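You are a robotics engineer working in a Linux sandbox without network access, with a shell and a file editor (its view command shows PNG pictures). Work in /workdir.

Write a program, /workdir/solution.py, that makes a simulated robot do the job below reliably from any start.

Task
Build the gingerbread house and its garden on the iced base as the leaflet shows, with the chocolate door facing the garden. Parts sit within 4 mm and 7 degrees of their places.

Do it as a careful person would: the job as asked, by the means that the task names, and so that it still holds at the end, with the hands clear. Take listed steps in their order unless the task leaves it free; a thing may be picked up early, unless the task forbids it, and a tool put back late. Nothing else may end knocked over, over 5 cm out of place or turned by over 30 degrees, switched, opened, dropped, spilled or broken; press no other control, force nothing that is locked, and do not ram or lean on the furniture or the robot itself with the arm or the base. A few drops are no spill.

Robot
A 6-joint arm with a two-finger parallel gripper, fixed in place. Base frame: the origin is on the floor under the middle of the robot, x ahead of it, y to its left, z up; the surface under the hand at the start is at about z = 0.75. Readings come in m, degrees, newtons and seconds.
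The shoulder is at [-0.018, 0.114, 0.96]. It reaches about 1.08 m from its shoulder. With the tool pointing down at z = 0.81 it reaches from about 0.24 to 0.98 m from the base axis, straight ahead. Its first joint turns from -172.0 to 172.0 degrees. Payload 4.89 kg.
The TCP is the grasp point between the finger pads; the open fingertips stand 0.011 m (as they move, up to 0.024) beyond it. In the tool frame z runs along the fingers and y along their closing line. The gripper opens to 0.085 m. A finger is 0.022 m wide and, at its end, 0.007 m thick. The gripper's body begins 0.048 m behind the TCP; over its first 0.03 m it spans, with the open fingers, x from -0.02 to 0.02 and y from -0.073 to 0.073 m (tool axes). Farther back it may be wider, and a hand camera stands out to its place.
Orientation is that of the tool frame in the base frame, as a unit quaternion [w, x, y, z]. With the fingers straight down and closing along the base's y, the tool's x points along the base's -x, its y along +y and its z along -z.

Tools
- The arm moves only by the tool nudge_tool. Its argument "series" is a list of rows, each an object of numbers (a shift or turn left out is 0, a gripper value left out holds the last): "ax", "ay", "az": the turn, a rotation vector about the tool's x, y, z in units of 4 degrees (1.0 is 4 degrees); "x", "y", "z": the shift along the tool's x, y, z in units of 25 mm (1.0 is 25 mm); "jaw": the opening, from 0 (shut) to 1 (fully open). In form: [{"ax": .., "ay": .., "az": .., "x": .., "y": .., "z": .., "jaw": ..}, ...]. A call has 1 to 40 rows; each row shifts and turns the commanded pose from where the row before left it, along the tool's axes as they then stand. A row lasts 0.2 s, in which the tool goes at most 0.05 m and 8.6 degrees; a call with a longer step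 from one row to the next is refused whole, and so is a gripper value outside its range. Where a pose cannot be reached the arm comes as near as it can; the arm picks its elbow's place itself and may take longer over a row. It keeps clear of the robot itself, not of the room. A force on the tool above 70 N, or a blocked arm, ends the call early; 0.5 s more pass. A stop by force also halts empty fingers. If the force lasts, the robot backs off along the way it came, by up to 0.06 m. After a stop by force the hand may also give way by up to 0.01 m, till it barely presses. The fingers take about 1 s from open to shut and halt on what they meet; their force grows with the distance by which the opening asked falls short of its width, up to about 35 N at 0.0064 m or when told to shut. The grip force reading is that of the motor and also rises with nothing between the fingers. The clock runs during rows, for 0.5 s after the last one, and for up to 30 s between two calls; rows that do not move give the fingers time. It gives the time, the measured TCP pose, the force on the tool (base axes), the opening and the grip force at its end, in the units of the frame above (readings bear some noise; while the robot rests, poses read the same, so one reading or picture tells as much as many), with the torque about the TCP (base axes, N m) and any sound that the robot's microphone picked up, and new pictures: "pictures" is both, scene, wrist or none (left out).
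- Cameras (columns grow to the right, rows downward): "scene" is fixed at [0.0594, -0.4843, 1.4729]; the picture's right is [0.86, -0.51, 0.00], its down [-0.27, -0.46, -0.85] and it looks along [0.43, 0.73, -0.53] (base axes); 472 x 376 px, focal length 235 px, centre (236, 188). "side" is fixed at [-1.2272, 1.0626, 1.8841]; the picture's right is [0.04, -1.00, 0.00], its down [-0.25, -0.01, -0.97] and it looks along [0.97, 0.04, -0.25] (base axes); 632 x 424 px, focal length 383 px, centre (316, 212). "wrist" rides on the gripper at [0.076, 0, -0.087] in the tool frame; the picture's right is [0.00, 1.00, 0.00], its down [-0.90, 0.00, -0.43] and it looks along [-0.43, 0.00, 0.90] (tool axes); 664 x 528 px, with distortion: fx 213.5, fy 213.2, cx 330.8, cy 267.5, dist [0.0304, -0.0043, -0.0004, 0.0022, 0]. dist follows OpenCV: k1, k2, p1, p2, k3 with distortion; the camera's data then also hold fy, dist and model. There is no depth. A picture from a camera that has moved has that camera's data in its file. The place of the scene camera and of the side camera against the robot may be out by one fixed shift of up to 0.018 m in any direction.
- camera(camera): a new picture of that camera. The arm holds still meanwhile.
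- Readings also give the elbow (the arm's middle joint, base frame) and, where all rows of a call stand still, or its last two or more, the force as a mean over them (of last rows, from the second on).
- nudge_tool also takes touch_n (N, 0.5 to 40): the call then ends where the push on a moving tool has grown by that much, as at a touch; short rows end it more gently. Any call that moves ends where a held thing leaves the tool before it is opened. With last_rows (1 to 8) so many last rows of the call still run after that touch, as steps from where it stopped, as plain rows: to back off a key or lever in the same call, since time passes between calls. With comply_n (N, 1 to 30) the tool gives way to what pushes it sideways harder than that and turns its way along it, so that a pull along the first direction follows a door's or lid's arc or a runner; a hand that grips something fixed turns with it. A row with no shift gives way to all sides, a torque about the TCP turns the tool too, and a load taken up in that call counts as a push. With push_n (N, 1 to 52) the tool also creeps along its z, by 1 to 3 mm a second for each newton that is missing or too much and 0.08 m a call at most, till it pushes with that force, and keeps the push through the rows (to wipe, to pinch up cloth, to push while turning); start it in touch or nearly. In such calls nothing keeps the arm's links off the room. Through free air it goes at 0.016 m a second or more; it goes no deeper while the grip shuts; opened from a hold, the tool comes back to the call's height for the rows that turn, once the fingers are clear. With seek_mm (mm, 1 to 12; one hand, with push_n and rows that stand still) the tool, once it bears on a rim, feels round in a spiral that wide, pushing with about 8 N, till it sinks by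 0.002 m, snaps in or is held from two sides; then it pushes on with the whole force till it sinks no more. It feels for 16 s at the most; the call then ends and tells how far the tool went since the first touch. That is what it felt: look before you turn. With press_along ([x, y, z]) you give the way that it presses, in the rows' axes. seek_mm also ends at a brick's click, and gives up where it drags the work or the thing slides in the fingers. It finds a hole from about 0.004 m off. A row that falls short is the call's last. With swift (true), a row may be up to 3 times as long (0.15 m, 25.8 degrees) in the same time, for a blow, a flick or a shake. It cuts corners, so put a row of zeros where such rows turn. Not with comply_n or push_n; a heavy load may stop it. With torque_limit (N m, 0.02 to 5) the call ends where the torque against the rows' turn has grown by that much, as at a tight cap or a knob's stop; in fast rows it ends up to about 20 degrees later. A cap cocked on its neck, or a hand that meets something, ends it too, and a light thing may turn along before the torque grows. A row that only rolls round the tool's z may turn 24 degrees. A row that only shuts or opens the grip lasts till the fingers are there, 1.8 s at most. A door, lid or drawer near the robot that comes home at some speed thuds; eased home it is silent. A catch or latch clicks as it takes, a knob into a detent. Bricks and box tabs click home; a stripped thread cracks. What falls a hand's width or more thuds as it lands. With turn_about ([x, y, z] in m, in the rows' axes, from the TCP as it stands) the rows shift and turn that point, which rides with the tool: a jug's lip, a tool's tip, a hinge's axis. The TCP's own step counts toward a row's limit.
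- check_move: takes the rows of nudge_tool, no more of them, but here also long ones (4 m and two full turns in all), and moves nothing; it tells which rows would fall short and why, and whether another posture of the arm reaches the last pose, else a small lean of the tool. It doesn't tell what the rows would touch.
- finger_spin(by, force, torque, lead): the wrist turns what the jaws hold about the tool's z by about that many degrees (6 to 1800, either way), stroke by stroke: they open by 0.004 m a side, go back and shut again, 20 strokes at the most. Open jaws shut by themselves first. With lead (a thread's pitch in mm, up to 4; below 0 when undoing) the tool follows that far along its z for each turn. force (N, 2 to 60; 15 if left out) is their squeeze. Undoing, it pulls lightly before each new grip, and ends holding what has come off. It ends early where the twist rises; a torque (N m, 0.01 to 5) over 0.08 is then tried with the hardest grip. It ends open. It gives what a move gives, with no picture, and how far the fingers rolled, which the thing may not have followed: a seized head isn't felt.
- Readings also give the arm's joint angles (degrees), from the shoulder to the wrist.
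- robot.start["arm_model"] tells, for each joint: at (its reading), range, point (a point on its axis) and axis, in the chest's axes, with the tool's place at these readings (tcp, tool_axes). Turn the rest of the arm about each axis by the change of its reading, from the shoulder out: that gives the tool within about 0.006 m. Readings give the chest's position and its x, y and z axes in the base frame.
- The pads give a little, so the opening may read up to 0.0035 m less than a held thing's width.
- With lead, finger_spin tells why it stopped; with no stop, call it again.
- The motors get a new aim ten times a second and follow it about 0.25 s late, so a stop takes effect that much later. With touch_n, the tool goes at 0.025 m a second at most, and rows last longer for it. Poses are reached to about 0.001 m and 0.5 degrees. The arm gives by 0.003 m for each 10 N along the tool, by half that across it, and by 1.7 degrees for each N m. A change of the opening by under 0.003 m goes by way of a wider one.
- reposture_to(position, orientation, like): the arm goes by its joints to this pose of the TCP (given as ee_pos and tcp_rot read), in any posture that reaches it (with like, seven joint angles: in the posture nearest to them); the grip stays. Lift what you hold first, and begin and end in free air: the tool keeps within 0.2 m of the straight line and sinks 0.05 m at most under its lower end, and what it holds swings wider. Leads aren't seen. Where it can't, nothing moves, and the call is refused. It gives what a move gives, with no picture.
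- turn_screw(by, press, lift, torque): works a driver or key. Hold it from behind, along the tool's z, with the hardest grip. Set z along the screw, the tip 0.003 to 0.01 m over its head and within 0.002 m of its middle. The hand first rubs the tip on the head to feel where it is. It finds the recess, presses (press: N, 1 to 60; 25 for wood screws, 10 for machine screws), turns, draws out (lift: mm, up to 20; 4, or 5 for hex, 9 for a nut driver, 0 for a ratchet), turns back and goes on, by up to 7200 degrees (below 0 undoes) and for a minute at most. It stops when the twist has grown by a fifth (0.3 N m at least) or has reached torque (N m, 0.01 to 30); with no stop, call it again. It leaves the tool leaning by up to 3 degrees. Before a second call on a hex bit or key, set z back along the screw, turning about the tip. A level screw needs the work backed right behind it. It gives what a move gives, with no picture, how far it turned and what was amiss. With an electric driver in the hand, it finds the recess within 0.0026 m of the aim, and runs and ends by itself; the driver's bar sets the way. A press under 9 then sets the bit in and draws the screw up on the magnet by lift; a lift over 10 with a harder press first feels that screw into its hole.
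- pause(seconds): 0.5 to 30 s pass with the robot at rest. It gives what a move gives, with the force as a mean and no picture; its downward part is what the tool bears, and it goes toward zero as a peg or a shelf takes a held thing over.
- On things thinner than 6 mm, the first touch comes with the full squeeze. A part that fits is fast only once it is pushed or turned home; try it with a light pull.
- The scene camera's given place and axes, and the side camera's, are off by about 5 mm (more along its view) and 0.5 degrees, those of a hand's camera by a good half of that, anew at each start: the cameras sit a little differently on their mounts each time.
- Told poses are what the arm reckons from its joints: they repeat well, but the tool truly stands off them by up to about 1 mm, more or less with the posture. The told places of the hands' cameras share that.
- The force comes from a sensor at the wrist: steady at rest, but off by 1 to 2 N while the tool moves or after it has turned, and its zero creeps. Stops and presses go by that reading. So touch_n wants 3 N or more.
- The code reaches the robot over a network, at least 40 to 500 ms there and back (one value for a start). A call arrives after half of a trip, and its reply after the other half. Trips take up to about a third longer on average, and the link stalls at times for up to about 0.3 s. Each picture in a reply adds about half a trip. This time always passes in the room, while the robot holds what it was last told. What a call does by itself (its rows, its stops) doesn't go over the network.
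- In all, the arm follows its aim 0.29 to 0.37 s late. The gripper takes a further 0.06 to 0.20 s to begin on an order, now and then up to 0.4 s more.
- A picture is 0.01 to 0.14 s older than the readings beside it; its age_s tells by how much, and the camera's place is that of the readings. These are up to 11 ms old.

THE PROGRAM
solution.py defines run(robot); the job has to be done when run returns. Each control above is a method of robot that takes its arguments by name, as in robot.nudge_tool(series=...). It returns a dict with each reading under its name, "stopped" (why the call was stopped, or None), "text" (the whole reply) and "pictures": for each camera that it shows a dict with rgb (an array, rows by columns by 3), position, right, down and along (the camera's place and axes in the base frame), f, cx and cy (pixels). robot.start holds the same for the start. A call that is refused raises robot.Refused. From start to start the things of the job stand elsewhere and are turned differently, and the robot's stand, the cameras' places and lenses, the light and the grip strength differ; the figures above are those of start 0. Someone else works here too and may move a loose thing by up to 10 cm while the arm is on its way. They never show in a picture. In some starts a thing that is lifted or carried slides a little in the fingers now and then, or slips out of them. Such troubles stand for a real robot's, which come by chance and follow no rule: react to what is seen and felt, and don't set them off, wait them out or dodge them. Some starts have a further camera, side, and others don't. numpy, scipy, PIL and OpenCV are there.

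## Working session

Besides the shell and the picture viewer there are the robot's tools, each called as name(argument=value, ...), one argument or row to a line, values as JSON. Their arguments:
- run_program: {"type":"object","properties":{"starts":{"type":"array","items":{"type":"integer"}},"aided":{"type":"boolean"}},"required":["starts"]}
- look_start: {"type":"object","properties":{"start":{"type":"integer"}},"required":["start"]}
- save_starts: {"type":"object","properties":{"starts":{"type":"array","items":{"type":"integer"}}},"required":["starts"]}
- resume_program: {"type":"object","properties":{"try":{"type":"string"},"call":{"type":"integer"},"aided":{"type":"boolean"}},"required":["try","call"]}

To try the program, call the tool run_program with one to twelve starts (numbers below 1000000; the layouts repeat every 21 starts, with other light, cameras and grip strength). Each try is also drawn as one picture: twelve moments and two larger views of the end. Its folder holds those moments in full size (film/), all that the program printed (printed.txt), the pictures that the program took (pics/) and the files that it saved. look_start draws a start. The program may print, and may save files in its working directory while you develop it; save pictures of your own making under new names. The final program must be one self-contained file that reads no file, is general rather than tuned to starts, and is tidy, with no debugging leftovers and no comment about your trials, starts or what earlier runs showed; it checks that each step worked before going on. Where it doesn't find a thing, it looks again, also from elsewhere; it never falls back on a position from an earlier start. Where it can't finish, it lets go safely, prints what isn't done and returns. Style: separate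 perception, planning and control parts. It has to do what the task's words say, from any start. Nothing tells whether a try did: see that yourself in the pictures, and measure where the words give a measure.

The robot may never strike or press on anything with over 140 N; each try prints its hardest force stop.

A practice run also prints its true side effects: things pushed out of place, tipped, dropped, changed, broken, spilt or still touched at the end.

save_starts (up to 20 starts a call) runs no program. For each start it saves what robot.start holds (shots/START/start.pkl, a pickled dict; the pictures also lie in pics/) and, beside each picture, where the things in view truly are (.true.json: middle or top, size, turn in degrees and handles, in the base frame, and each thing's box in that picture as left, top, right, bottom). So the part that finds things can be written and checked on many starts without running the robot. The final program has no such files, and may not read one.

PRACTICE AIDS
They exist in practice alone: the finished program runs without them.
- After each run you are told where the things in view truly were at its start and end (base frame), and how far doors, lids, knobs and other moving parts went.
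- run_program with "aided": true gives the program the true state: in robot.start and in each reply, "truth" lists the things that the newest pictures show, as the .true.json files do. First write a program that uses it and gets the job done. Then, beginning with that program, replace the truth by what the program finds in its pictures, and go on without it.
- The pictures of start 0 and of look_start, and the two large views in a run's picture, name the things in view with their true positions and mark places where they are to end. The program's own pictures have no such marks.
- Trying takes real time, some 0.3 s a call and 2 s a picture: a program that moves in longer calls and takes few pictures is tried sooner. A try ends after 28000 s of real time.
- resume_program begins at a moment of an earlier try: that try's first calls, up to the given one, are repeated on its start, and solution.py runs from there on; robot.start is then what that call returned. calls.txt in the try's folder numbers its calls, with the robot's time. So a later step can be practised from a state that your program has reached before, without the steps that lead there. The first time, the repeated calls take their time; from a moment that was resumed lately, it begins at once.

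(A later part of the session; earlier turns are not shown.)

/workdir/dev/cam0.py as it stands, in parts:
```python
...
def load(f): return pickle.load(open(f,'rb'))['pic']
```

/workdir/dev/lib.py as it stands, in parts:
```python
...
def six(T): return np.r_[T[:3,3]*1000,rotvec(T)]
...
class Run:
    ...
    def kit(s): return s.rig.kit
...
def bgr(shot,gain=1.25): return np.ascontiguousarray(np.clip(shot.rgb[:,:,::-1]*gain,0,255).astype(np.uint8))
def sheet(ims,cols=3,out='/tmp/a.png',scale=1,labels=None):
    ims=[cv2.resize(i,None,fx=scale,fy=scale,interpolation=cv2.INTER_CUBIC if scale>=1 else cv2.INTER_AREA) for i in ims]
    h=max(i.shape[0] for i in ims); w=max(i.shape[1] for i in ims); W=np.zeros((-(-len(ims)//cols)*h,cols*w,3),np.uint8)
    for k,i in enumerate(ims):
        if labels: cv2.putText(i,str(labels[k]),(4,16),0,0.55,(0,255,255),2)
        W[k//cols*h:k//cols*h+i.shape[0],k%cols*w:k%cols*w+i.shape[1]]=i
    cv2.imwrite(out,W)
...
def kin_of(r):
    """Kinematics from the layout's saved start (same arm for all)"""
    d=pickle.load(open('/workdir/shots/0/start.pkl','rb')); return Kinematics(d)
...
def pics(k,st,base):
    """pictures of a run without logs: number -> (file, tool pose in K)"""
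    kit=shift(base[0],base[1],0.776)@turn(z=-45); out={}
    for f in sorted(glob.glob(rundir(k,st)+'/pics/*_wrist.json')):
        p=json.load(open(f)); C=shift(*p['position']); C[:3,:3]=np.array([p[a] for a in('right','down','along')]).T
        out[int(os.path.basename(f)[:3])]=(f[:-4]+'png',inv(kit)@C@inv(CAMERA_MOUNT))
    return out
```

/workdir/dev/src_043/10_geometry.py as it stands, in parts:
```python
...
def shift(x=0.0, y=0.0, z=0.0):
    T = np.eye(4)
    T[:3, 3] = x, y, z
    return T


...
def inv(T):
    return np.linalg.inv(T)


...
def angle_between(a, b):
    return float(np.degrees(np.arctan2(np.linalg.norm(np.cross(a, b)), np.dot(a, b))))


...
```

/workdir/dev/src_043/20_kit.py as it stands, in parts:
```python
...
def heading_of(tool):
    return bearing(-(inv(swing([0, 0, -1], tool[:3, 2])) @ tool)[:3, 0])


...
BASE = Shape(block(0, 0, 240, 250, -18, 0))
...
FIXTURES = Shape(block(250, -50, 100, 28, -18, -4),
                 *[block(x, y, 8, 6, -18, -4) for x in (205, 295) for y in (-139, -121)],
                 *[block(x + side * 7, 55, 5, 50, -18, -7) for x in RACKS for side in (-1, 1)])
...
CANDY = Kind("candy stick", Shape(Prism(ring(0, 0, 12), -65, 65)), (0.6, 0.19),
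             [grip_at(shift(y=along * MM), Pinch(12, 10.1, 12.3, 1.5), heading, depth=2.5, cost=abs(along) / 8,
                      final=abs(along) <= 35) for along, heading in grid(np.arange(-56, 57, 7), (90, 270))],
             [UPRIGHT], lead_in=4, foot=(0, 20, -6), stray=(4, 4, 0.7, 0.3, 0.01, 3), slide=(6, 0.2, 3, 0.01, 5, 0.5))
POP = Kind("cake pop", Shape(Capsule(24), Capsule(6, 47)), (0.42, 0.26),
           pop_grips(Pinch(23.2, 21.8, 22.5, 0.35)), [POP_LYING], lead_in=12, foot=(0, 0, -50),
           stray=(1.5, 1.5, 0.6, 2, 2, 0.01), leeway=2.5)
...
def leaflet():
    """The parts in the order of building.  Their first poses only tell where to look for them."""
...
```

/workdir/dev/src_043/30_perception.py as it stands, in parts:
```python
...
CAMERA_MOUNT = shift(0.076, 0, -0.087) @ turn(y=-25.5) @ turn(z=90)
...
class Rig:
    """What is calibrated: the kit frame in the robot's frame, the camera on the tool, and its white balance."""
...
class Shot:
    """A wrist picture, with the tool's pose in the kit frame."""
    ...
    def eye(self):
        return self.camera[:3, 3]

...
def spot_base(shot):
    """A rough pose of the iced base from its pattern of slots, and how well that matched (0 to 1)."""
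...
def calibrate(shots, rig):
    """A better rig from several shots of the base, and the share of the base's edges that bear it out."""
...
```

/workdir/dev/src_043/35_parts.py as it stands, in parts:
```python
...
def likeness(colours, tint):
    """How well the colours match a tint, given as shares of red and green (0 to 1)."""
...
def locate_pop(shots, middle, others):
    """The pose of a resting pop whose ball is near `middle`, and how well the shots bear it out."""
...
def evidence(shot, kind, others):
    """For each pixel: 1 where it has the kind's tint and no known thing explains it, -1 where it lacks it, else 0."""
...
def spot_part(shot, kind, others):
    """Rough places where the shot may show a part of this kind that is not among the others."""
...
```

View /tmp/a.png

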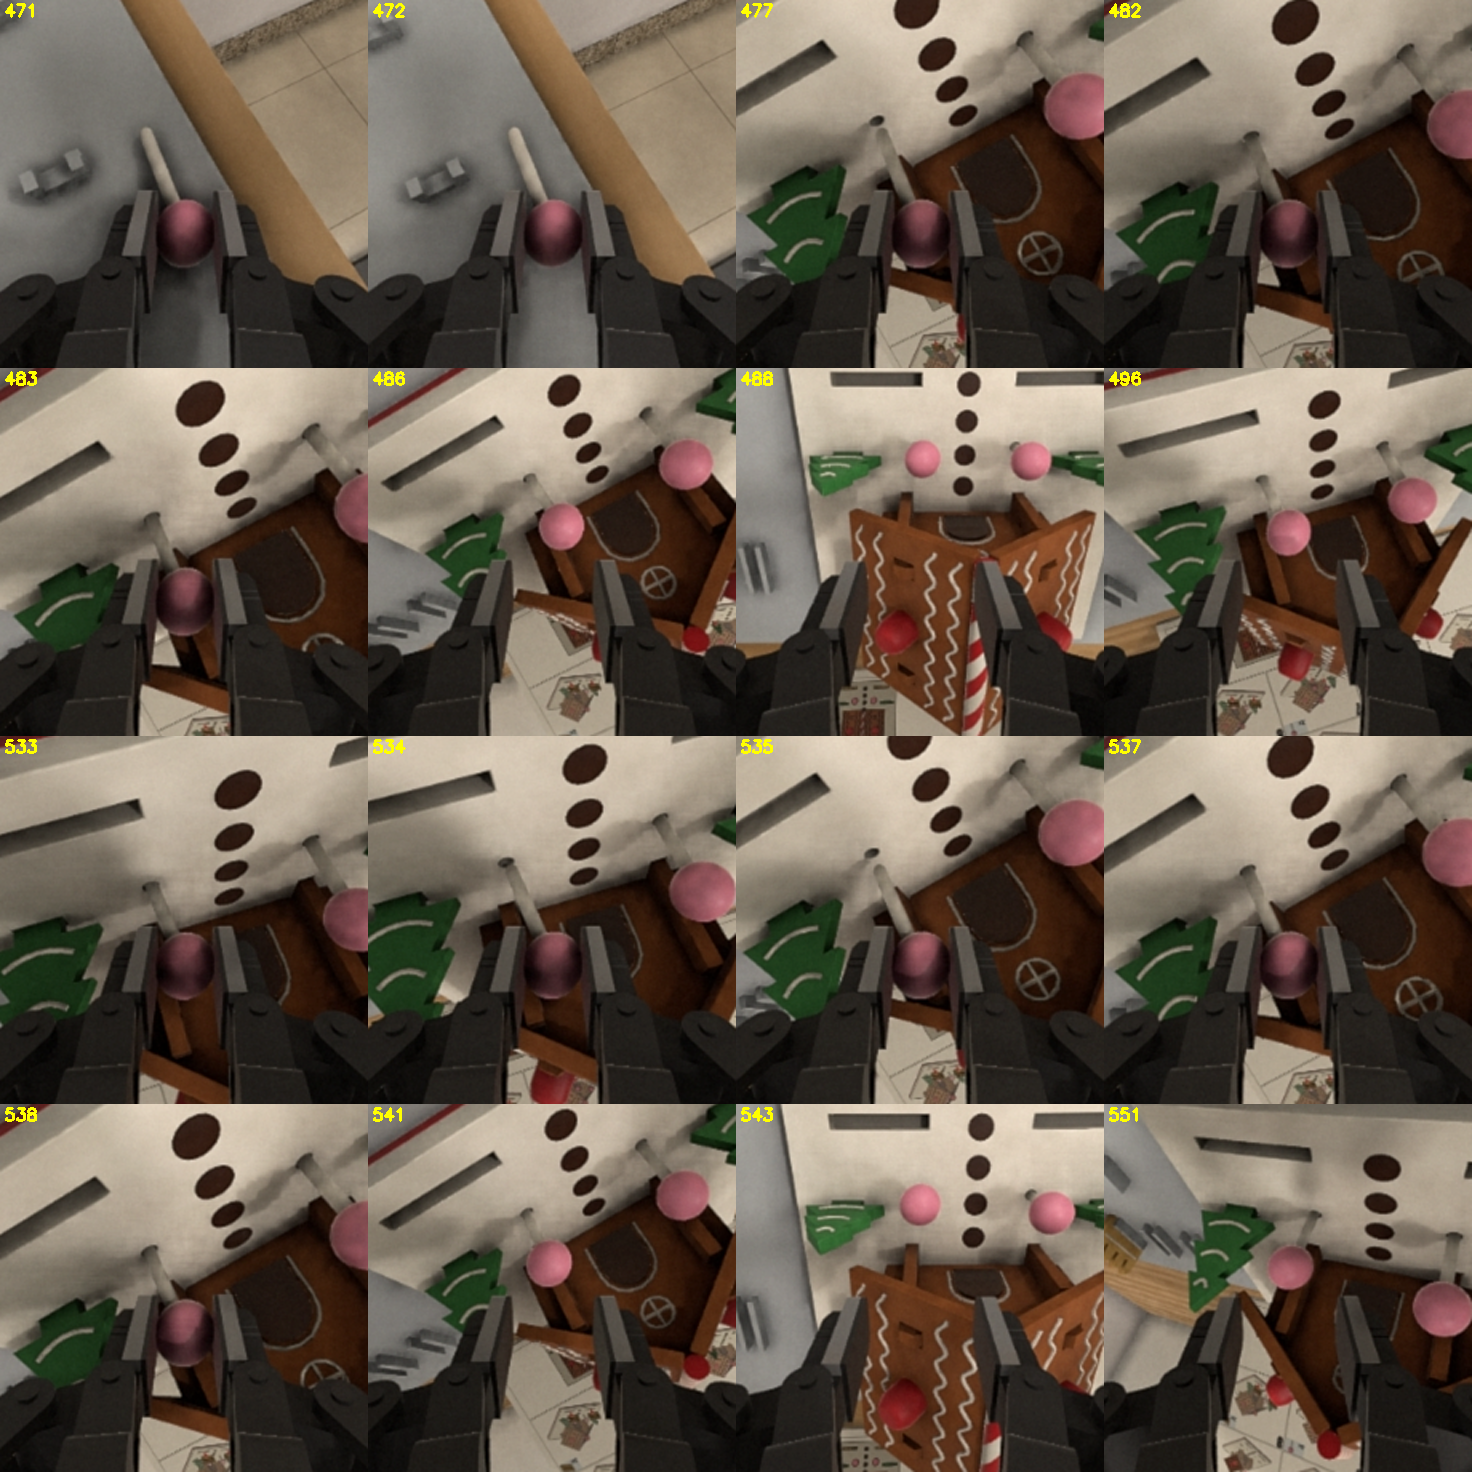

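```bash
cd /workdir/dev; cat > /tmp/t.py <<'EOF'
from lib import *
P=pics(43,232,(0.64,0.364))
for n,(f,T) in P.items():
    if 380<n: print(n,np.round(T[:3,3]*1000,1).tolist(),'h%.0f l%.0f'%(heading_of(T),angle_between(T[:3,2],[0,0,-1])))
ns=[n for n in P if 385<n][:20]
sheet([np.clip(cv2.imread(P[n][0])[170:400,215:445]*1.3,0,255).astype(np.uint8) for n in ns],5,scale=1.3,labels=ns)
EOF
python3 - < /tmp/t.py; tail -45 ../runs/043_start232/calls.txt | awk '{printf "%s:%s:%s ", $1,int($2),substr($4,1,3)}'
```

```text
386 [249.9, -133.4, 9.1] h-157 l44
387 [250.4, -132.3, 23.0] h-157 l44
388 [203.5, -123.9, 32.8] h-170 l37
390 [157.6, -114.0, 25.7] h172 l30
391 [110.4, -102.5, 44.4] h154 l27
392 [71.0, -93.6, 59.9] h138 l28
393 [24.7, -83.2, 65.6] h118 l32
394 [-29.9, -71.9, 67.4] h95 l39
401 [-29.3, -70.7, 58.6] h95 l39
402 [-29.5, -70.9, 51.7] h95 l39
403 [-29.5, -70.7, 69.9] h95 l39
406 [-29.0, -69.7, 59.1] h94 l39
407 [-29.1, -69.9, 52.2] h94 l39
408 [-29.5, -70.3, 70.1] h94 l39
410 [-27.5, -72.5, 59.7] h94 l39
411 [-27.4, -72.7, 52.5] h94 l39
414 [-6.2, -99.8, 94.6] h94 l39
415 [0.5, -21.3, 189.9] h90 l10
416 [-36.2, -39.7, 165.1] h90 l0
417 [-92.4, 2.9, 112.1] h90 l10
418 [7.2, 2.6, 163.1] h90 l10
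419 [-42.8, -87.4, 112.8] h90 l5
323:861:nud 324:863:pau 325:864:pau 326:865:pau 327:868:nud 328:869:pau 329:871:pau 330:872:pau 331:874:nud 332:875:pau 333:877:pau 334:878:pau 335:878:cam 336:881:nud 337:887:nud 338:892:nud 339:897:nud 340:901:nud 341:907:nud 342:912:nud 343:915:nud 344:917:nud 345:919:nud 346:921:nud 347:923:nud 348:925:nud 349:927:nud 350:931:nud 351:934:nud 352:937:nud 353:940:nud 354:943:nud 355:946:nud 356:949:nud 357:952:nud 358:955:nud 359:958:nud 360:960:nud 361:962:nud 362:967:nud 363:970:nud 364:973:nud 365:976:nud 366:979:nud 367:991:nud 
```

View /tmp/a.png

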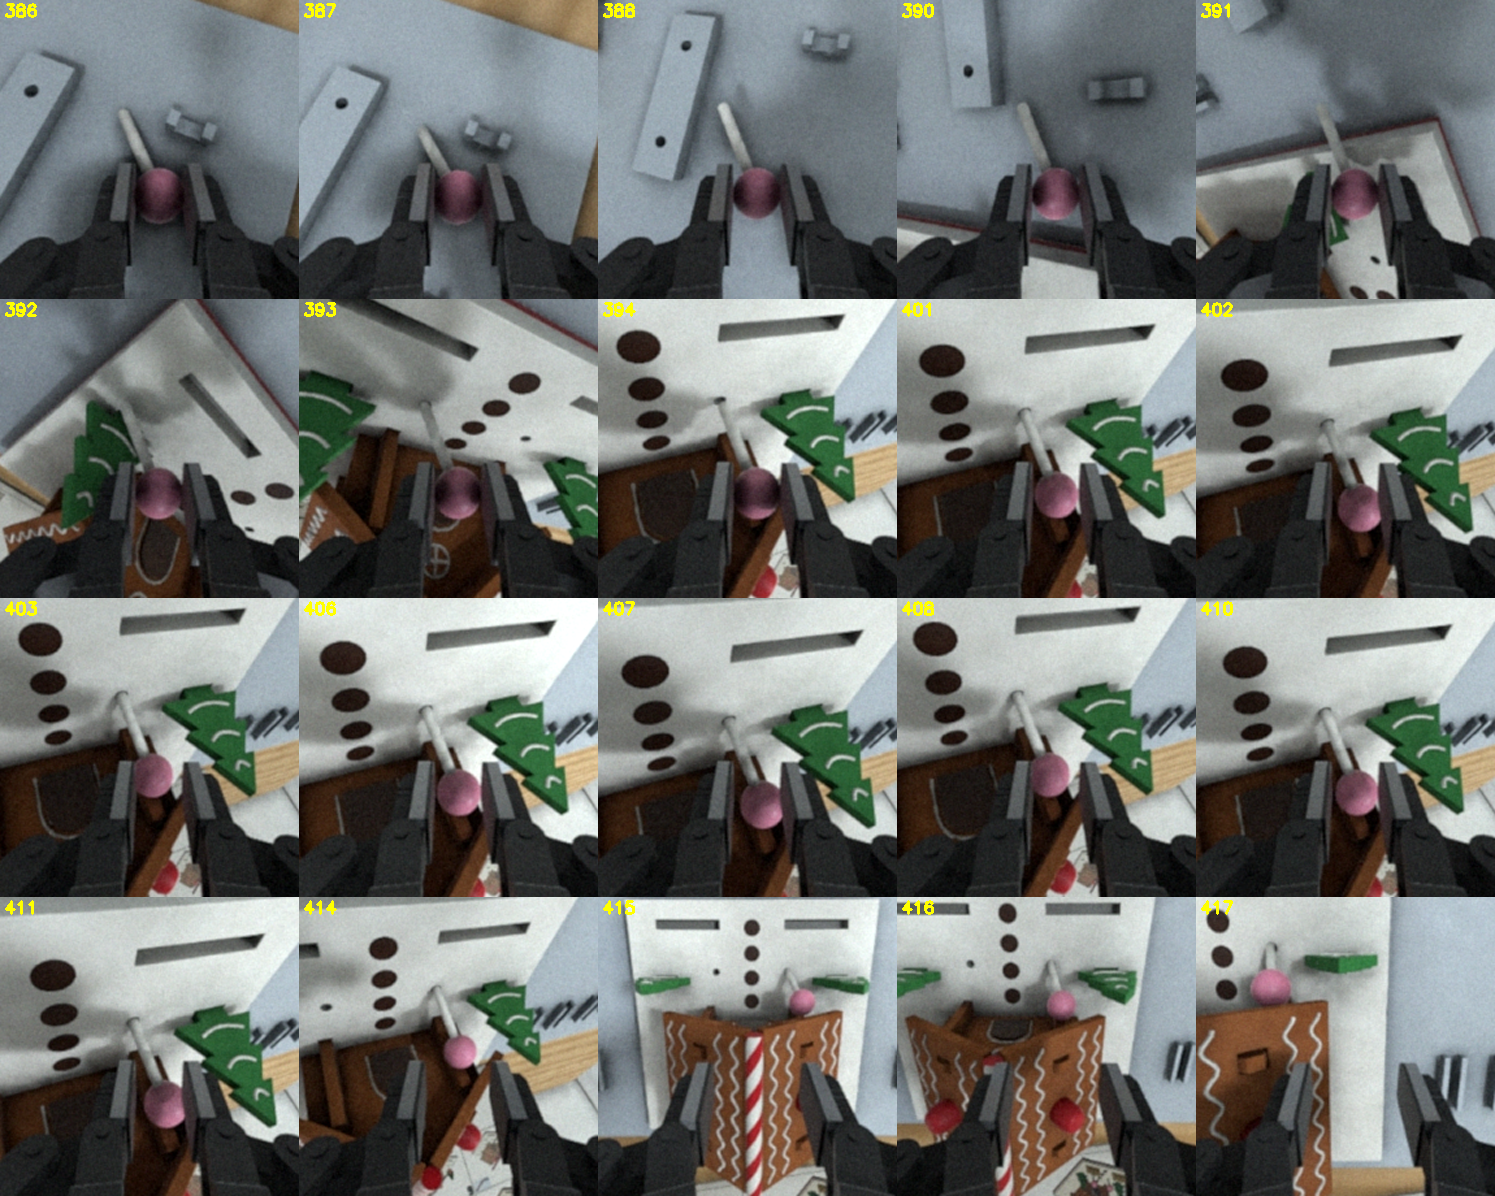

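```bash
cd /workdir/dev; cat > /tmp/t.py <<'EOF'
from lib import *
import json
P=pics(43,235,(0.5,0.3))
ks=list(P)
f=lambda n:json.load(open(P[n][0][:-3]+'json'))
print([ (n,np.round(np.array(f(n)['position'])*1000).astype(int).tolist()) for n in ks if 225<n<262])
ns=[n for n in P if 228<n][:12]
sheet([np.clip(cv2.imread(P[n][0])[0:440,60:600]*1.3,0,255).astype(np.uint8) for n in ns],4,scale=0.75,labels=ns)
EOF
python3 - < /tmp/t.py
```

```text
[(227, [627, 256, 950]), (228, [624, 258, 945]), (231, [648, 234, 988]), (232, [212, 460, 935]), (237, [212, 458, 880]), (238, [212, 459, 894]), (239, [277, 448, 892]), (240, [344, 439, 901]), (241, [400, 432, 923]), (242, [458, 425, 956]), (246, [462, 421, 949]), (247, [465, 417, 944]), (250, [441, 442, 987]), (251, [708, 42, 935]), (256, [708, 43, 879]), (257, [708, 42, 893]), (258, [686, 79, 904]), (261, [686, 79, 959])]
```

View /tmp/a.png

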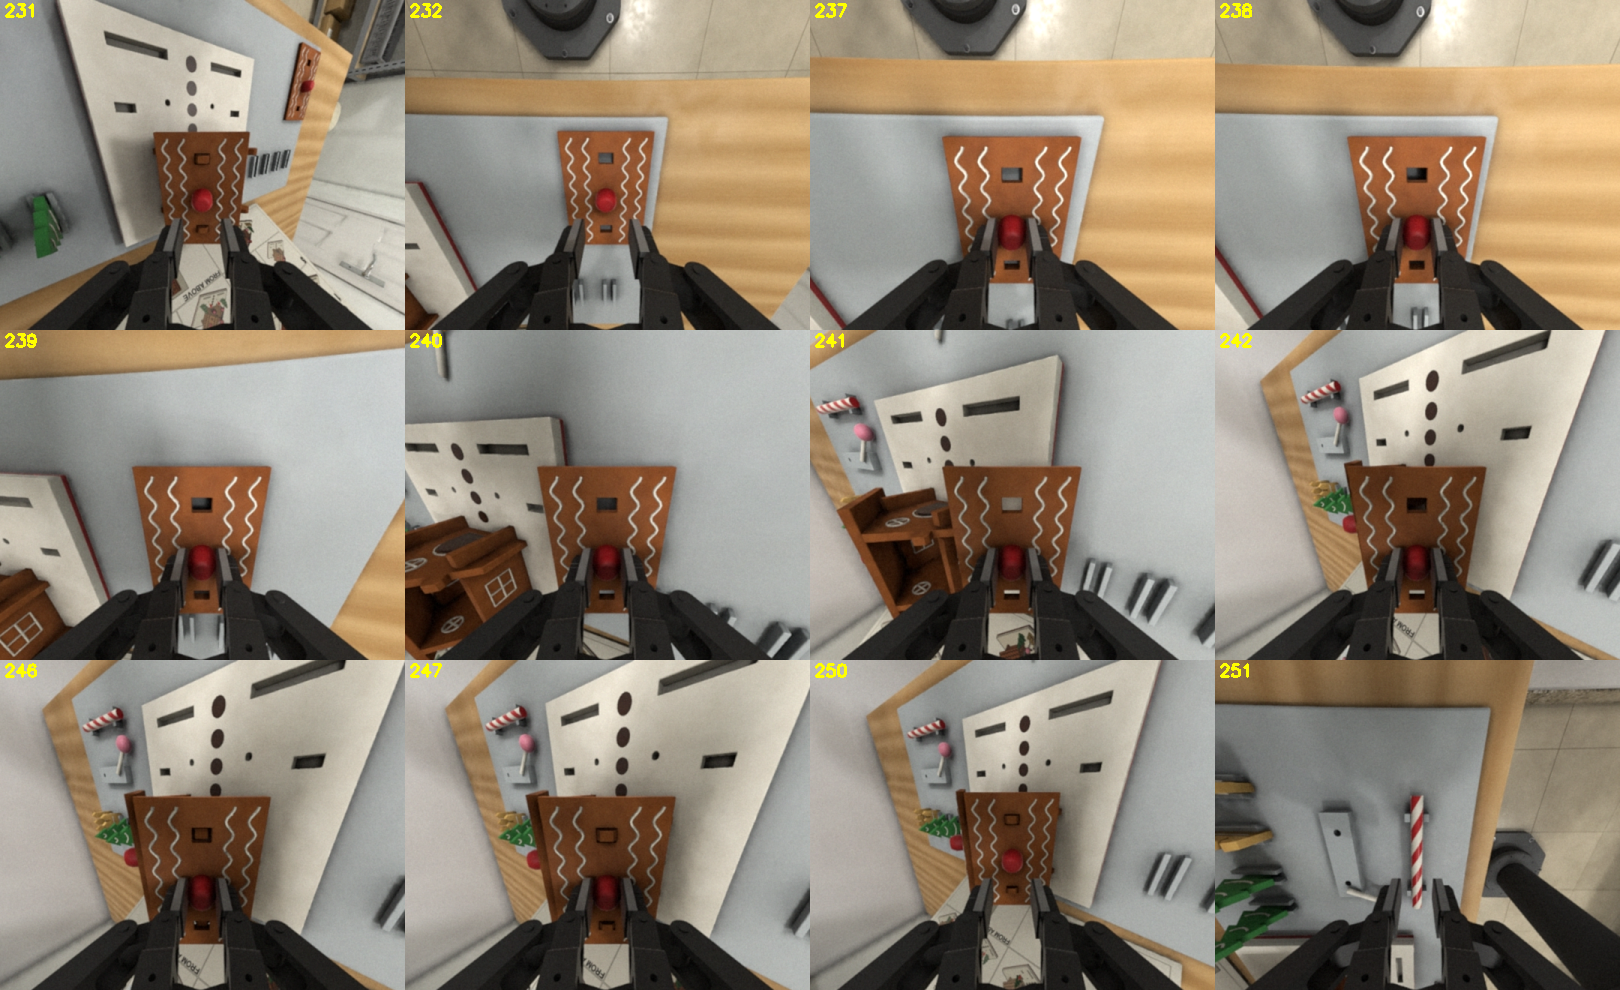

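```bash
cd /workdir/dev; cat > /tmp/t.py <<'EOF'
from lib import *
import json
P=pics(43,235,(0.5,0.3))
ns=[n for n in P if 255<n][:12]
sheet([np.clip(cv2.imread(P[n][0])[40:400,130:530]*1.3,0,255).astype(np.uint8) for n in ns],4,scale=0.9,labels=ns)
print([n for n in P if n>255])
EOF
python3 - < /tmp/t.py
```

```text
[256, 257, 258, 261, 262, 263, 264, 265, 267, 268, 269, 270, 271, 272, 273, 275, 276, 277, 278, 279, 280, 281, 283, 284, 285, 286, 287, 288, 289, 290, 292, 293, 294, 295, 296, 297, 298, 300, 301, 302, 303, 304, 305, 306, 307, 308, 310, 311, 312, 313, 314, 315, 316, 317, 319, 320, 321, 322, 323]
```

View /tmp/a.png

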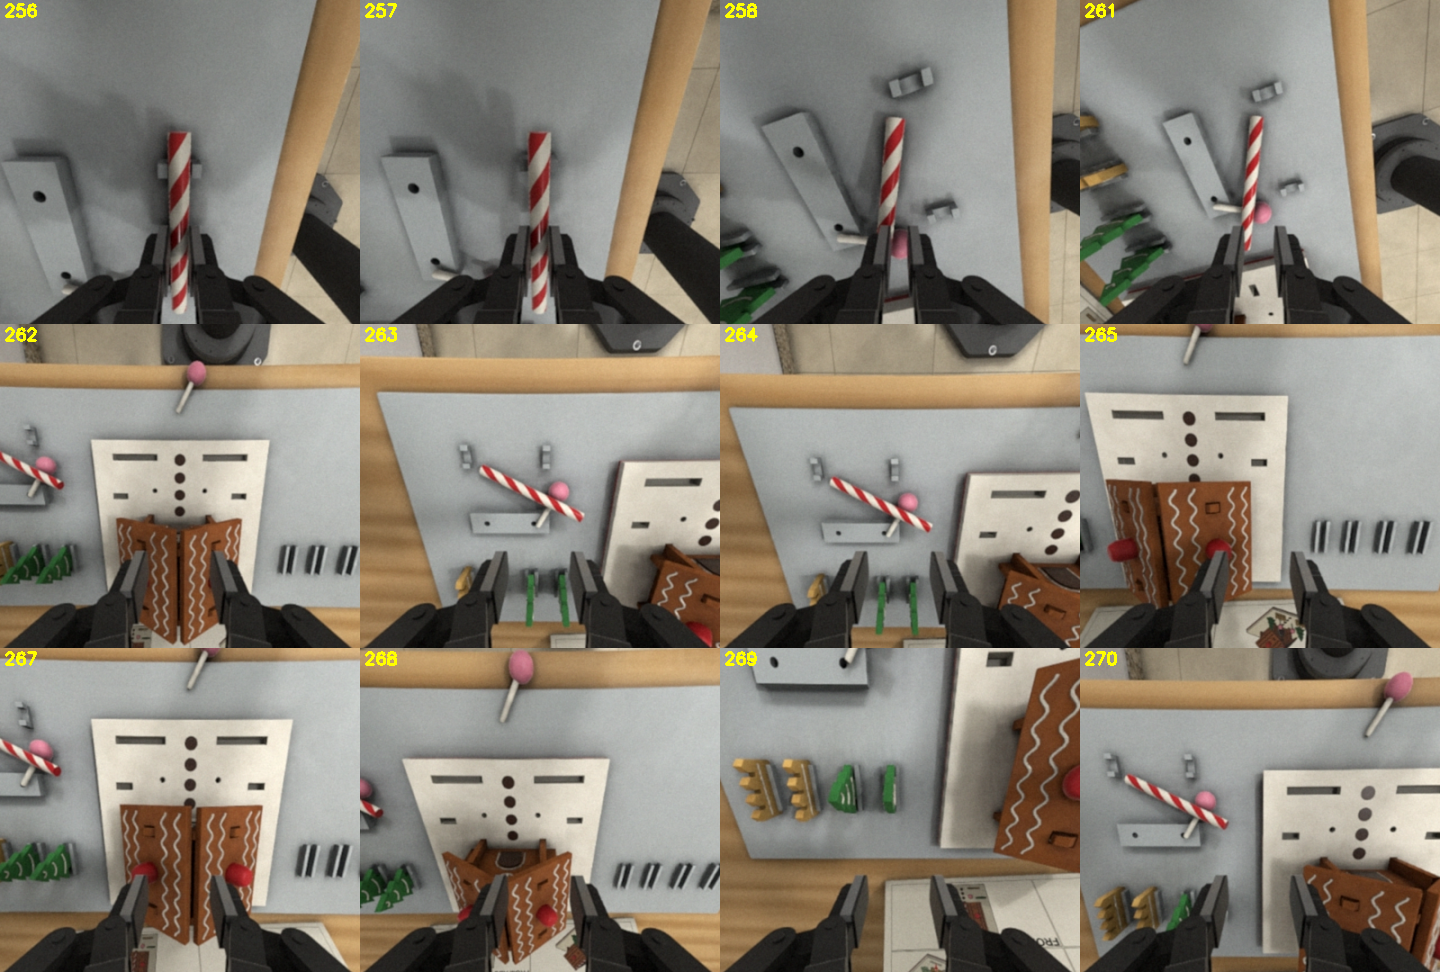

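```bash
cd /workdir/dev; cat >> lib.py <<'EOF'
def pic_shot(f,rig,width=0.04):
    p=json.load(open(f[:-3]+'json')); p['rgb']=cv2.imread(f)[:,:,::-1]
    C=shift(*p['position']); C[:3,:3]=np.array([p[a] for a in('right','down','along')]).T
    return Shot(dict(ee_pos=(C@inv(CAMERA_MOUNT))[:3,3],width=width,pictures={'wrist':p}),rig)
def rig_of(k,st):
    P=pics(k,st,(0,0)); ks=list(P); rig=Rig()
    b,_=spot_base(pic_shot(P[ks[1]][0],rig,0.085)); rig.kit=rig.kit@b
    return calibrate([pic_shot(P[n][0],rig,0.085) for n in ks[2:6]],rig)
EOF
cat > /tmp/t.py <<'EOF'
from lib import *
rig,sh=rig_of(43,235); print(six(rig.kit),rig.gain,sh); pickle.dump((rig.kit,rig.mount,rig.gain),open('/tmp/rig235.pkl','wb'))
P=pics(43,235,(0.5,0.3))
parts=leaflet()
for p in parts[:6]: p.pose=p.seats[0]
th=[(BASE,np.eye(4)),(FIXTURES,np.eye(4))]+[(p.kind.shape,p.pose) for p in parts if not p.missing and p.kind is not CANDY]
s=pic_shot(P[263][0],rig)
pop=locate_pop([s,pic_shot(P[264][0],rig),pic_shot(P[270][0],rig)],spot_part(s,POP,th)[0],th); print(six(pop[0]),pop[1])
th.append((POP.shape,pop[0]))
ims=[]
for n in (263,264,270):
    s=pic_shot(P[n][0],rig); print(spot_part(s,CANDY,th))
    e=evidence(s,CANDY,th); l=likeness(cv2.GaussianBlur(s.rgb,(0,0),1),CANDY.tint)
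    ims+=[bgr(s)[120:300,150:400],cv2.cvtColor((e*127+127).astype(np.uint8),cv2.COLOR_GRAY2BGR)[120:300,150:400],cv2.cvtColor((l*255).astype(np.uint8),cv2.COLOR_GRAY2BGR)[120:300,150:400]]
sheet(ims,3,scale=2)
EOF
python3 - < /tmp/t.py
```

```text
[569.87 364.76 775.29   0.00   0.00 -45.05] [ 1.10  1.14  1.24] 0.9966459032103497
[-92.53  74.59  62.18   0.00   0.00  -0.00] 0.0
[array([ 0.20, -0.08,  0.00])]
[array([ 0.21, -0.08,  0.00]), array([-0.04, -0.01,  0.07])]
[]
```

View /tmp/a.png

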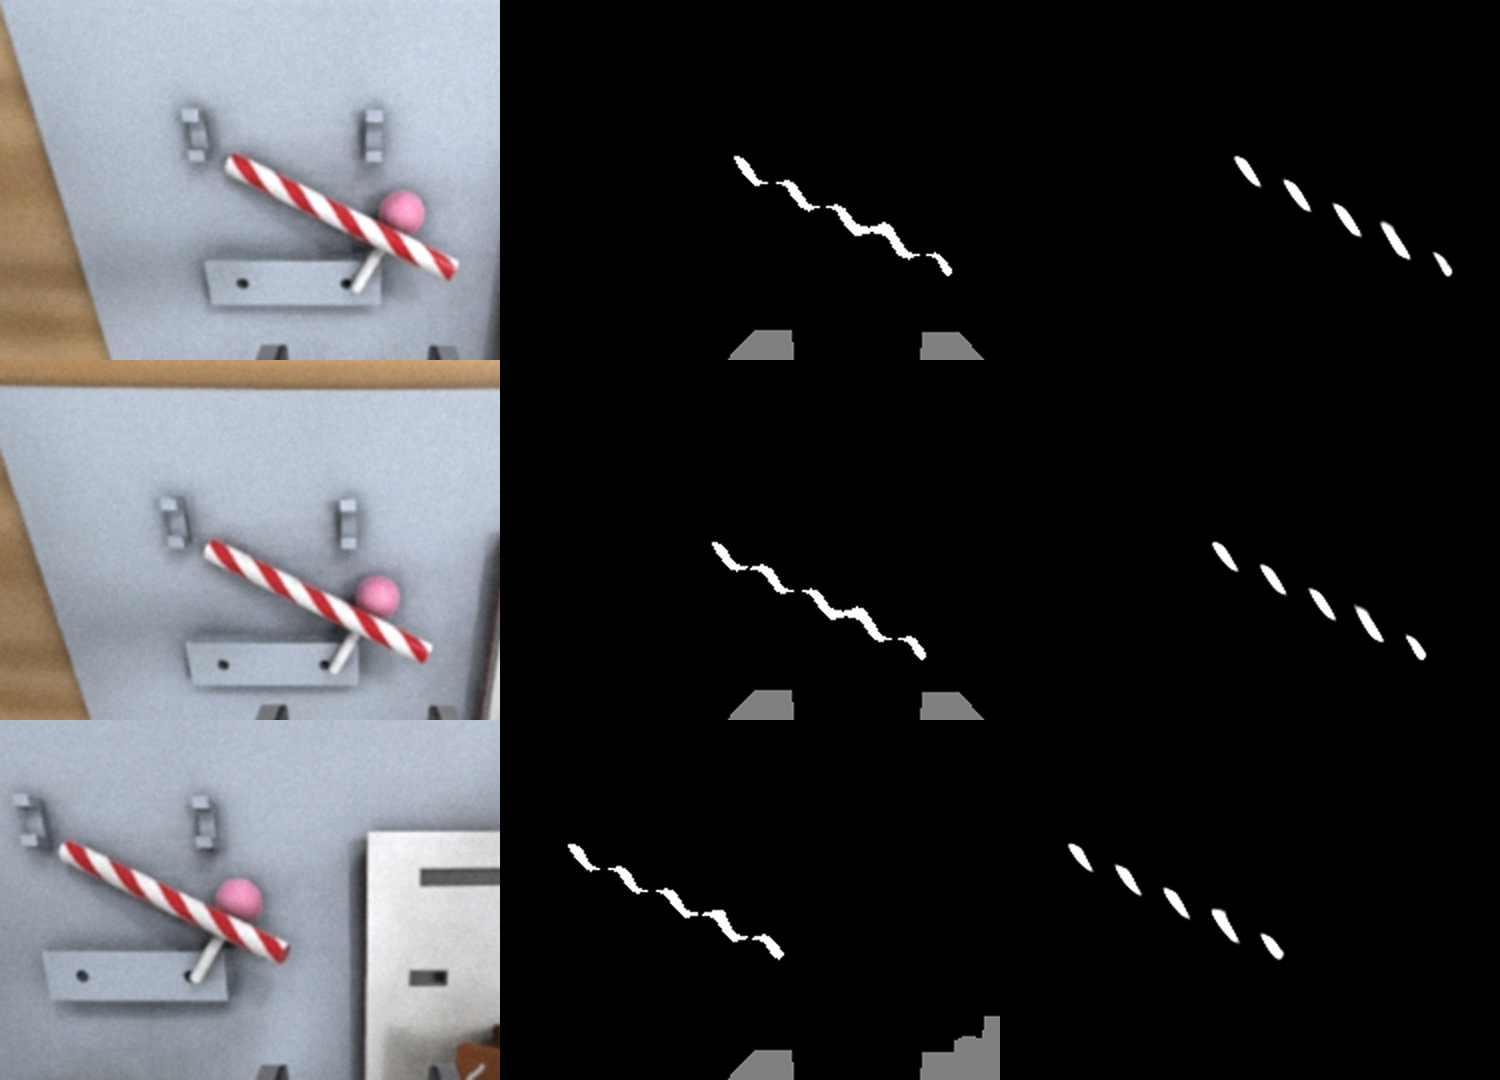

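```bash
cd /workdir; grep -l -i "crash" runs/*/log.txt 2>/dev/null | tr '\n' ' '; echo; grep -h -i -B3 "crash" runs/*/log.txt | grep -v "^--" | sed 's/  */ /g' | cut -c1-210 | head -70; head -c 1500 dev/ev_dent.py; grep -h -o "sound[^#]*" runs/*/log.txt | cut -c1-50 | sort | uniq -c | sort -rn | head
```

```text
runs/007_start0/log.txt runs/008_start0/log.txt runs/015_start0/log.txt runs/016_start0/log.txt runs/034_start206/log.txt runs/035_start213/log.txt runs/036_start120/log.txt runs/036_start206/log.txt runs/036_start215/log.txt runs/037_start120/log.txt runs/037_start206/log.txt runs/037_start210/log.txt runs/037_start215/log.txt runs/038_start120/log.txt runs/038_start206/log.txt runs/038_start210/log.txt runs/038_start215/log.txt 
 #79 t229.5 nudge8 [ 179.74 55.16 149.79] h90 F[-0.2, 0.0, -0.3] w0.0195 g0.0 mean force: [0.19, -0.02, -0.11]
 #80 t231.3 nudge4 [ 179.81 55.09 97.79] h90 F[0.1, 0.1, 0.0] w0.0195 g0.3 PIC mean force: [0.43, 0.2, -0.26]
 #81 t234.4 nudge6 [ 179.81 55.38 58.39] h90 F[-0.1, -0.3, 0.0] w0.0195 g0.1 touch_n=5 mean force: [-0.12, -0.06, 0.08]
 #82 t235.9 nudge1 [ 179.74 55.30 58.19] h90 F[-0.2, -0.1, 0.1] w0.0088 g34.9 PIC mean force: [-0.08, -0.25, 0.01] heard: crash
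 #89 t256.2 nudge15 [ 224.07 54.60 149.09] h90 F[-1.2, -0.5, 0.7] w0.0195 g0.0 mean force: [-0.74, -0.43, 0.86]
 #90 t258.0 nudge4 [ 224.00 55.09 97.79] h90 F[-1.0, -0.6, 0.7] w0.0195 g0.1 PIC mean force: [-0.8, -0.45, 0.68]
 #91 t261.2 nudge6 [ 224.14 54.95 57.99] h90 F[-0.1, 0.3, 0.5] w0.0195 g0.0 touch_n=5 mean force: [0.05, 0.21, 0.15]
 #92 t262.7 nudge1 [ 224.14 54.95 58.09] h90 F[0.0, 0.1, 0.4] w0.0111 g34.7 PIC mean force: [-0.07, 0.29, 0.26] heard: crash
 #99 t282.9 nudge15 [ 274.35 54.47 149.39] h90 F[0.1, 0.0, -1.3] w0.0195 g0.0 mean force: [0.5, 0.31, -0.96]
 #100 t284.7 nudge4 [ 274.28 54.54 70.79] h90 F[0.6, 0.1, -1.0] w0.0195 g0.0 PIC mean force: [0.79, 0.18, -1.41]
 #101 t287.8 nudge7 [ 274.06 54.75 31.19] h90 F[0.1, 0.1, 0.3] w0.0195 g0.1 touch_n=5 mean force: [0.1, 0.08, 0.36]
 #102 t289.4 nudge1 [ 274.06 54.75 31.19] h90 F[-0.2, 0.0, 0.3] w0.0147 g34.7 PIC mean force: [-0.03, -0.08, 0.24] heard: crash
 #109 t310.4 nudge16 [ 319.46 54.40 149.69] h90 F[-0.9, -0.7, 1.0] w0.0199 g0.1 mean force: [-0.68, -0.7, 1.12]
 #110 t312.1 nudge4 [ 319.25 54.61 71.49] h90 F[-1.0, -0.8, 0.8] w0.0199 g0.0 PIC mean force: [-0.81, -0.65, 0.62]
 #111 t315.2 nudge7 [ 319.39 54.47 31.59] h90 F[0.0, 0.1, -0.2] w0.0199 g0.1 touch_n=5 mean force: [0.12, 0.05, -0.18]
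 #112 t317.0 nudge1 [ 319.39 54.47 31.59] h90 F[0.1, 0.0, -0.2] w0.008 g34.9 PIC mean force: [0.17, 0.12, -0.26] heard: crash
 #13 t35.3 nudge1 [ 179.45 55.00 58.67] h90 F[-0.7, -0.7, 0.9] w0.0147 g0.1 mean force: [-0.6, -0.68, 0.77]
 #14 t36.9 nudge1 [ 179.45 55.00 58.67] h90 F[-0.7, -0.7, 0.5] w0.008 g7.5 mean force: [-0.66, -0.67, 0.81]
 #15 t38.2 nudge1 [ 179.45 55.00 58.67] h90 F[-0.5, -0.5, 0.7] w0.0147 g0.0 mean force: [-0.64, -0.69, 0.83]
 #16 t40.4 nudge1 [ 179.45 55.00 58.57] h90 F[-0.7, -0.4, 0.6] w0.0105 g20.4 mean force: [-0.58, -0.55, 0.74] heard: crash
 #21 t50.4 nudge1 [ 274.20 55.42 31.77] h90 F[-0.5, -0.4, 0.8] w0.0147 g0.0 mean force: [-0.49, -0.4, 0.98]
 #22 t51.8 nudge1 [ 274.27 55.49 31.77] h90 F[-0.3, -0.5, 1.2] w0.008 g6.8 mean force: [-0.41, -0.38, 0.99]
 #23 t53.2 nudge1 [ 274.20 55.42 31.77] h90 F[-0.6, -0.5, 1.1] w0.0147 g0.0 mean force: [-0.52, -0.4, 1.01]
 #24 t55.2 nudge1 [ 274.20 55.42 31.57] h90 F[-0.3, -0.4, 1.1] w0.0111 g21.5 mean force: [-0.45, -0.47, 1.01] heard: crash
fit tree [179.97 55.26 -18.09 0.10 0.00 89.70] [ 0.26 0.03 -0.09 0.07 -0.06 -0.30] 0.784 opening 0.02
 #150 t383.9 n3 [ 180.72 55.00 96.60] h90 l0 F[0.0, 0.1, -0.2] w0.0195 g0.0 
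 #151 t386.8 n10 [ 180.23 54.79 58.30] h90 l0 F[0.3, 0.0, 0.1] w0.0195 g0.1 touch_n=4
 #152 t389.4 n1 [ 180.23 54.79 58.30] h90 l0 F[0.2, 0.1, -0.1] w0.0147 g34.9 heard: crash
 #14 t79.8 n2 [ 180.08 54.37 57.70] h90 l0 F[0.5, -0.2, 0.0] w0.008 g4.4 
 #15 t81.8 n2 [ 180.01 54.44 57.70] h90 l0 F[0.5, -0.1, -0.1] w0.008 g1.2 
tree direct 7.2 [(3.3, 8.0, 1.8), (0.5, 8.0, 2.1), (2.0, 8.0, 1.7), (0.1, 8.0, 1.8), (4.4, 8.0, 1.7), (1.2, 8.0, 2.0)]
 #16 t84.4 n2 [ 180.01 54.44 57.70] h90 l0 F[0.3, -0.2, 0.0] w0.0147 g29.6 heard: crash
 #36 t152.0 n9 [ 225.27 55.05 57.90] h90 l0 F[-0.1, -0.5, -0.4] w0.008 g1.4 
 #37 t155.2 n9 [ 225.27 55.05 57.90] h90 l0 F[-0.4, -0.3, -0.4] w0.008 g0.0 
 #38 t158.9 n9 [ 225.27 55.05 57.90] h90 l0 F[-0.2, -0.3, -0.1] w0.008 g5.7 
 #39 t162.7 n9 [ 225.27 55.05 57.70] h90 l0 F[-0.3, -0.3, -0.2] w0.0101 g13.9 heard: crash
 #334 t835.1 n4 [-39.99 -56.35 62.49] h75 l18 F[-1.0, 0.0, 17.2] w0.0221 g0.1 
 #335 t836.7 n4 [-39.57 -56.35 62.39] h75 l18 F[-1.5, 0.1, 17.8] w0.0221 g0.0 
 align 5 [-0.15 -0.15 0.47] 0.207
 #336 t838.9 n7 [-38.93 -57.13 47.09] h75 l20 F[0.2, 0.1, 0.8] w0.0221 g0.0 PIC touch_n=5 heard: crash
fit fence [274.67 55.68 -18.00 -0.00 -0.00 89.63] [ 0.68 0.33 0.00 -0.00 -0.00 -0.37] 0.747 grip 0 0.02 2.111 None
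 #453 t1154.2 n3 [ 275.42 55.26 71.46] h90 l0 F[-1.8, -2.5, -1.0] w0.02 g0.0 
 #454 t1157.3 n12 [ 273.79 55.47 23.56] h90 l0 F[0.5, 0.2, -0.3] w0.02 g0.0 touch_n=4
 #455 t1159.5 n1 [ 273.72 55.54 23.66] h90 l0 F[0.7, 0.1, 0.0] w0.0108 g12.1 heard: crash
 #18 t45.7 n1 [ 274.90 35.73 23.21] h90 l45 F[-0.2, 0.1, -0.2] w0.02 g0.0 
 #19 t47.2 n4 [ 273.63 35.31 23.91] h90 l45 F[0.4, 0.2, 0.0] w0.02 g0.0 
 #20 t48.1 n1 [ 273.63 35.31 23.91] h90 l45 F[0.2, 0.0, 0.0] w0.02 g0.2 
 #21 t49.9 n1 [ 274.34 35.31 23.81] h90 l45 F[0.5, 0.1, 0.0] w0.0107 g11.2 heard: crash
 #38 t78.3 n1 [ 319.29 55.36 23.41] h89 l0 F[0.3, 0.0, -0.2] w0.02 g0.0 
 #39 t79.8 n1 [ 319.85 55.36 23.41] h89 l0 F[1.2, -1.2, -0.3] w0.0081 g23.2 
RES 12 1.02 20 8.1 23.2 -1.5 1.5 False
 #40 t81.2 n1 [ 318.86 55.08 23.41] h89 l0 F[0.7, -0.2, -0.2] w0.0136 g0.1 heard: crash
 #153 t230.7 n1 [ 178.57 54.27 61.31] h90 l0 F[1.1, -0.3, -0.8] w0.0081 g3.8 
RES 7 1.67 20 8.1 3.8 -1.3 1.3 False
 #154 t232.0 n1 [ 178.36 54.48 61.41] h90 l0 F[-0.1, 0.0, -0.5] w0.0128 g0.0 
 #155 t233.3 n1 [ 178.50 54.62 61.31] h90 l0 F[0.3, 0.0, -0.3] w0.0081 g22.5 heard: crash
 #38 t73.6 n1 [ 275.87 37.07 24.08] h89 l45 F[0.0, -0.1, -0.5] w0.0199 g0.1 
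 #39 t75.2 n4 [ 272.69 36.72 23.38] h89 l45 F[0.1, -0.1, -0.8] w0.0199 g0.0 
 #40 t76.2 n1 [ 272.69 36.72 23.48] h89 l45 F[-0.2, -0.1, -0.9] w0.0199 g0.2 
 #41 t78.2 n1 [ 272.90 36.51 23.38] h89 l45 F[0.2, 0.0, -0.7] w0.0141 g31.2 heard: crash
 #89 t151.3 n1 [ 319.45 55.12 23.58] h90 l0 F[1.6, -1.8, -0.3] w0.008 g6.5 
RES 12 1.33 20 8.0 6.5 -2.4 1.4 False
 #90 t152.5 n1 [ 318.46 54.70 23.68] h90 l0 F[0.2, 0.3, -0.6] w0.0128 g0.1 
 #91 t153.7 n1 [ 317.54 55.33 23.68] h90 l0 F[-0.1, 0.1, -0.4] w0.0115 g39.0 heard: crash
 #146 t236.3 n1 [ 178.59 54.72 61.48] h90 l0 F[-0.3, 0.3, -0.2] w0.0199 g0.2 
 #147 t237.9 n4 [ 182.62 53.80 61.38] h90 l0 F[-0.5, 0.3, -0.3] w0.0199 g0.1 
 #148 t238.9 n1 [ 182.69 53.72 61.38] h90 l0 F[-0.4, 0.3, -0.4] w0.0199 g0.1 
 #149 t241.2 n1 [ 182.69 53.72 61.18] h90 l0 F[-0.1, -0.1, -0.6] w0.0101 g10.5 heard: crash
 #123 t214.3 n1 [ 319.45 55.43 23.67] h90 l0 F[-0.6, -0.3, -1.5] w0.02 g0.0 
 #124 t216.0 n4 [ 321.08 54.23 23.17] h90 l0 F[-1.3, 0.3, -0.5] w0.02 g0.1 
from lib import *
import lib; lib.note=lambda *a:0
rows=[]
for k in map(int,sys.argv[1:]):
  for d in sorted(glob.glob('/workdir/runs/%03d_*'%k)):
    r=Run(d); seen=set()
    for i,n0,held,ns in holds_of(r):
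        if i in (9,10,4,5,6) or i in seen or not ns: continue
        seen.add(i)
        n=max(m for m in r.pics if m<n0); m=min([m for m in r.pics if m>ns[-1]],default=None)
        if m is None: continue
        sw=[]
        for q,c in ((n,r.calls[n0]),(m,r.calls[m])):
            p=c['parts'][i]
            if p is None: break
            oth=[(BASE,np.eye(4)),(FIXTURES,np.eye(4))]+[(KINDS[j].shape,x) for j,x in enumerate(c['parts']) if x is not None and j!=i]
            v,s=refine([r.shot(q)],KINDS[i].shape,lambda v:p@step(v),np.zeros(7),np.array([1.]*6),oth); sw.append(v[6])
        if len(sw)==2:
            g=[r.calls[x]['gripper_force'] for x in ns]; peak=max(r.calls[x]['gripper_force'] for x in range(n,ns[-1]))
            rows.append((NAMES[i],peak,np.mean(g),sw[1]-sw[0],r.calls[ns[0]]['width']*1000,r.calls[ns[-1]]['width']*1000,d[-12:]))
pickle.dump(rows,open('/tmp/dent%s.pkl'%sys.argv[1],'wb'))
```

```bash
cd /workdir/dev; cat > /tmp/t.py <<'EOF'
from lib import *
rig=Rig(*pickle.load(open('/tmp/rig235.pkl','rb')))
P=pics(43,235,(0.5,0.3))
parts=leaflet()
for p in parts[:6]: p.pose=p.seats[0]
th=[(BASE,np.eye(4)),(FIXTURES,np.eye(4))]+[(p.kind.shape,p.pose) for p in parts if not p.missing and p.kind is not CANDY]
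S={n:pic_shot(P[n][0],rig) for n in (261,263,264,270)}
for m in spot_part(S[263],POP,th):
    pop=locate_pop([S[263],S[264],S[270]],m,th); print(m,six(pop[0]),pop[1])
print(kin_of(None) is not None)
EOF
python3 - < /tmp/t.py
```

```text
[-0.10  0.08  0.06] [-92.53  74.59  62.18   0.00   0.00  -0.00] 0.0
[ 0.03  0.06  0.07] [27.91 57.71 68.98  0.00 -0.00 -0.00] 0.0
[-0.02 -0.20 -0.01] [ -20.84 -204.70  -13.23   78.41  -39.95    0.00] 0.9066666666666666
True
```

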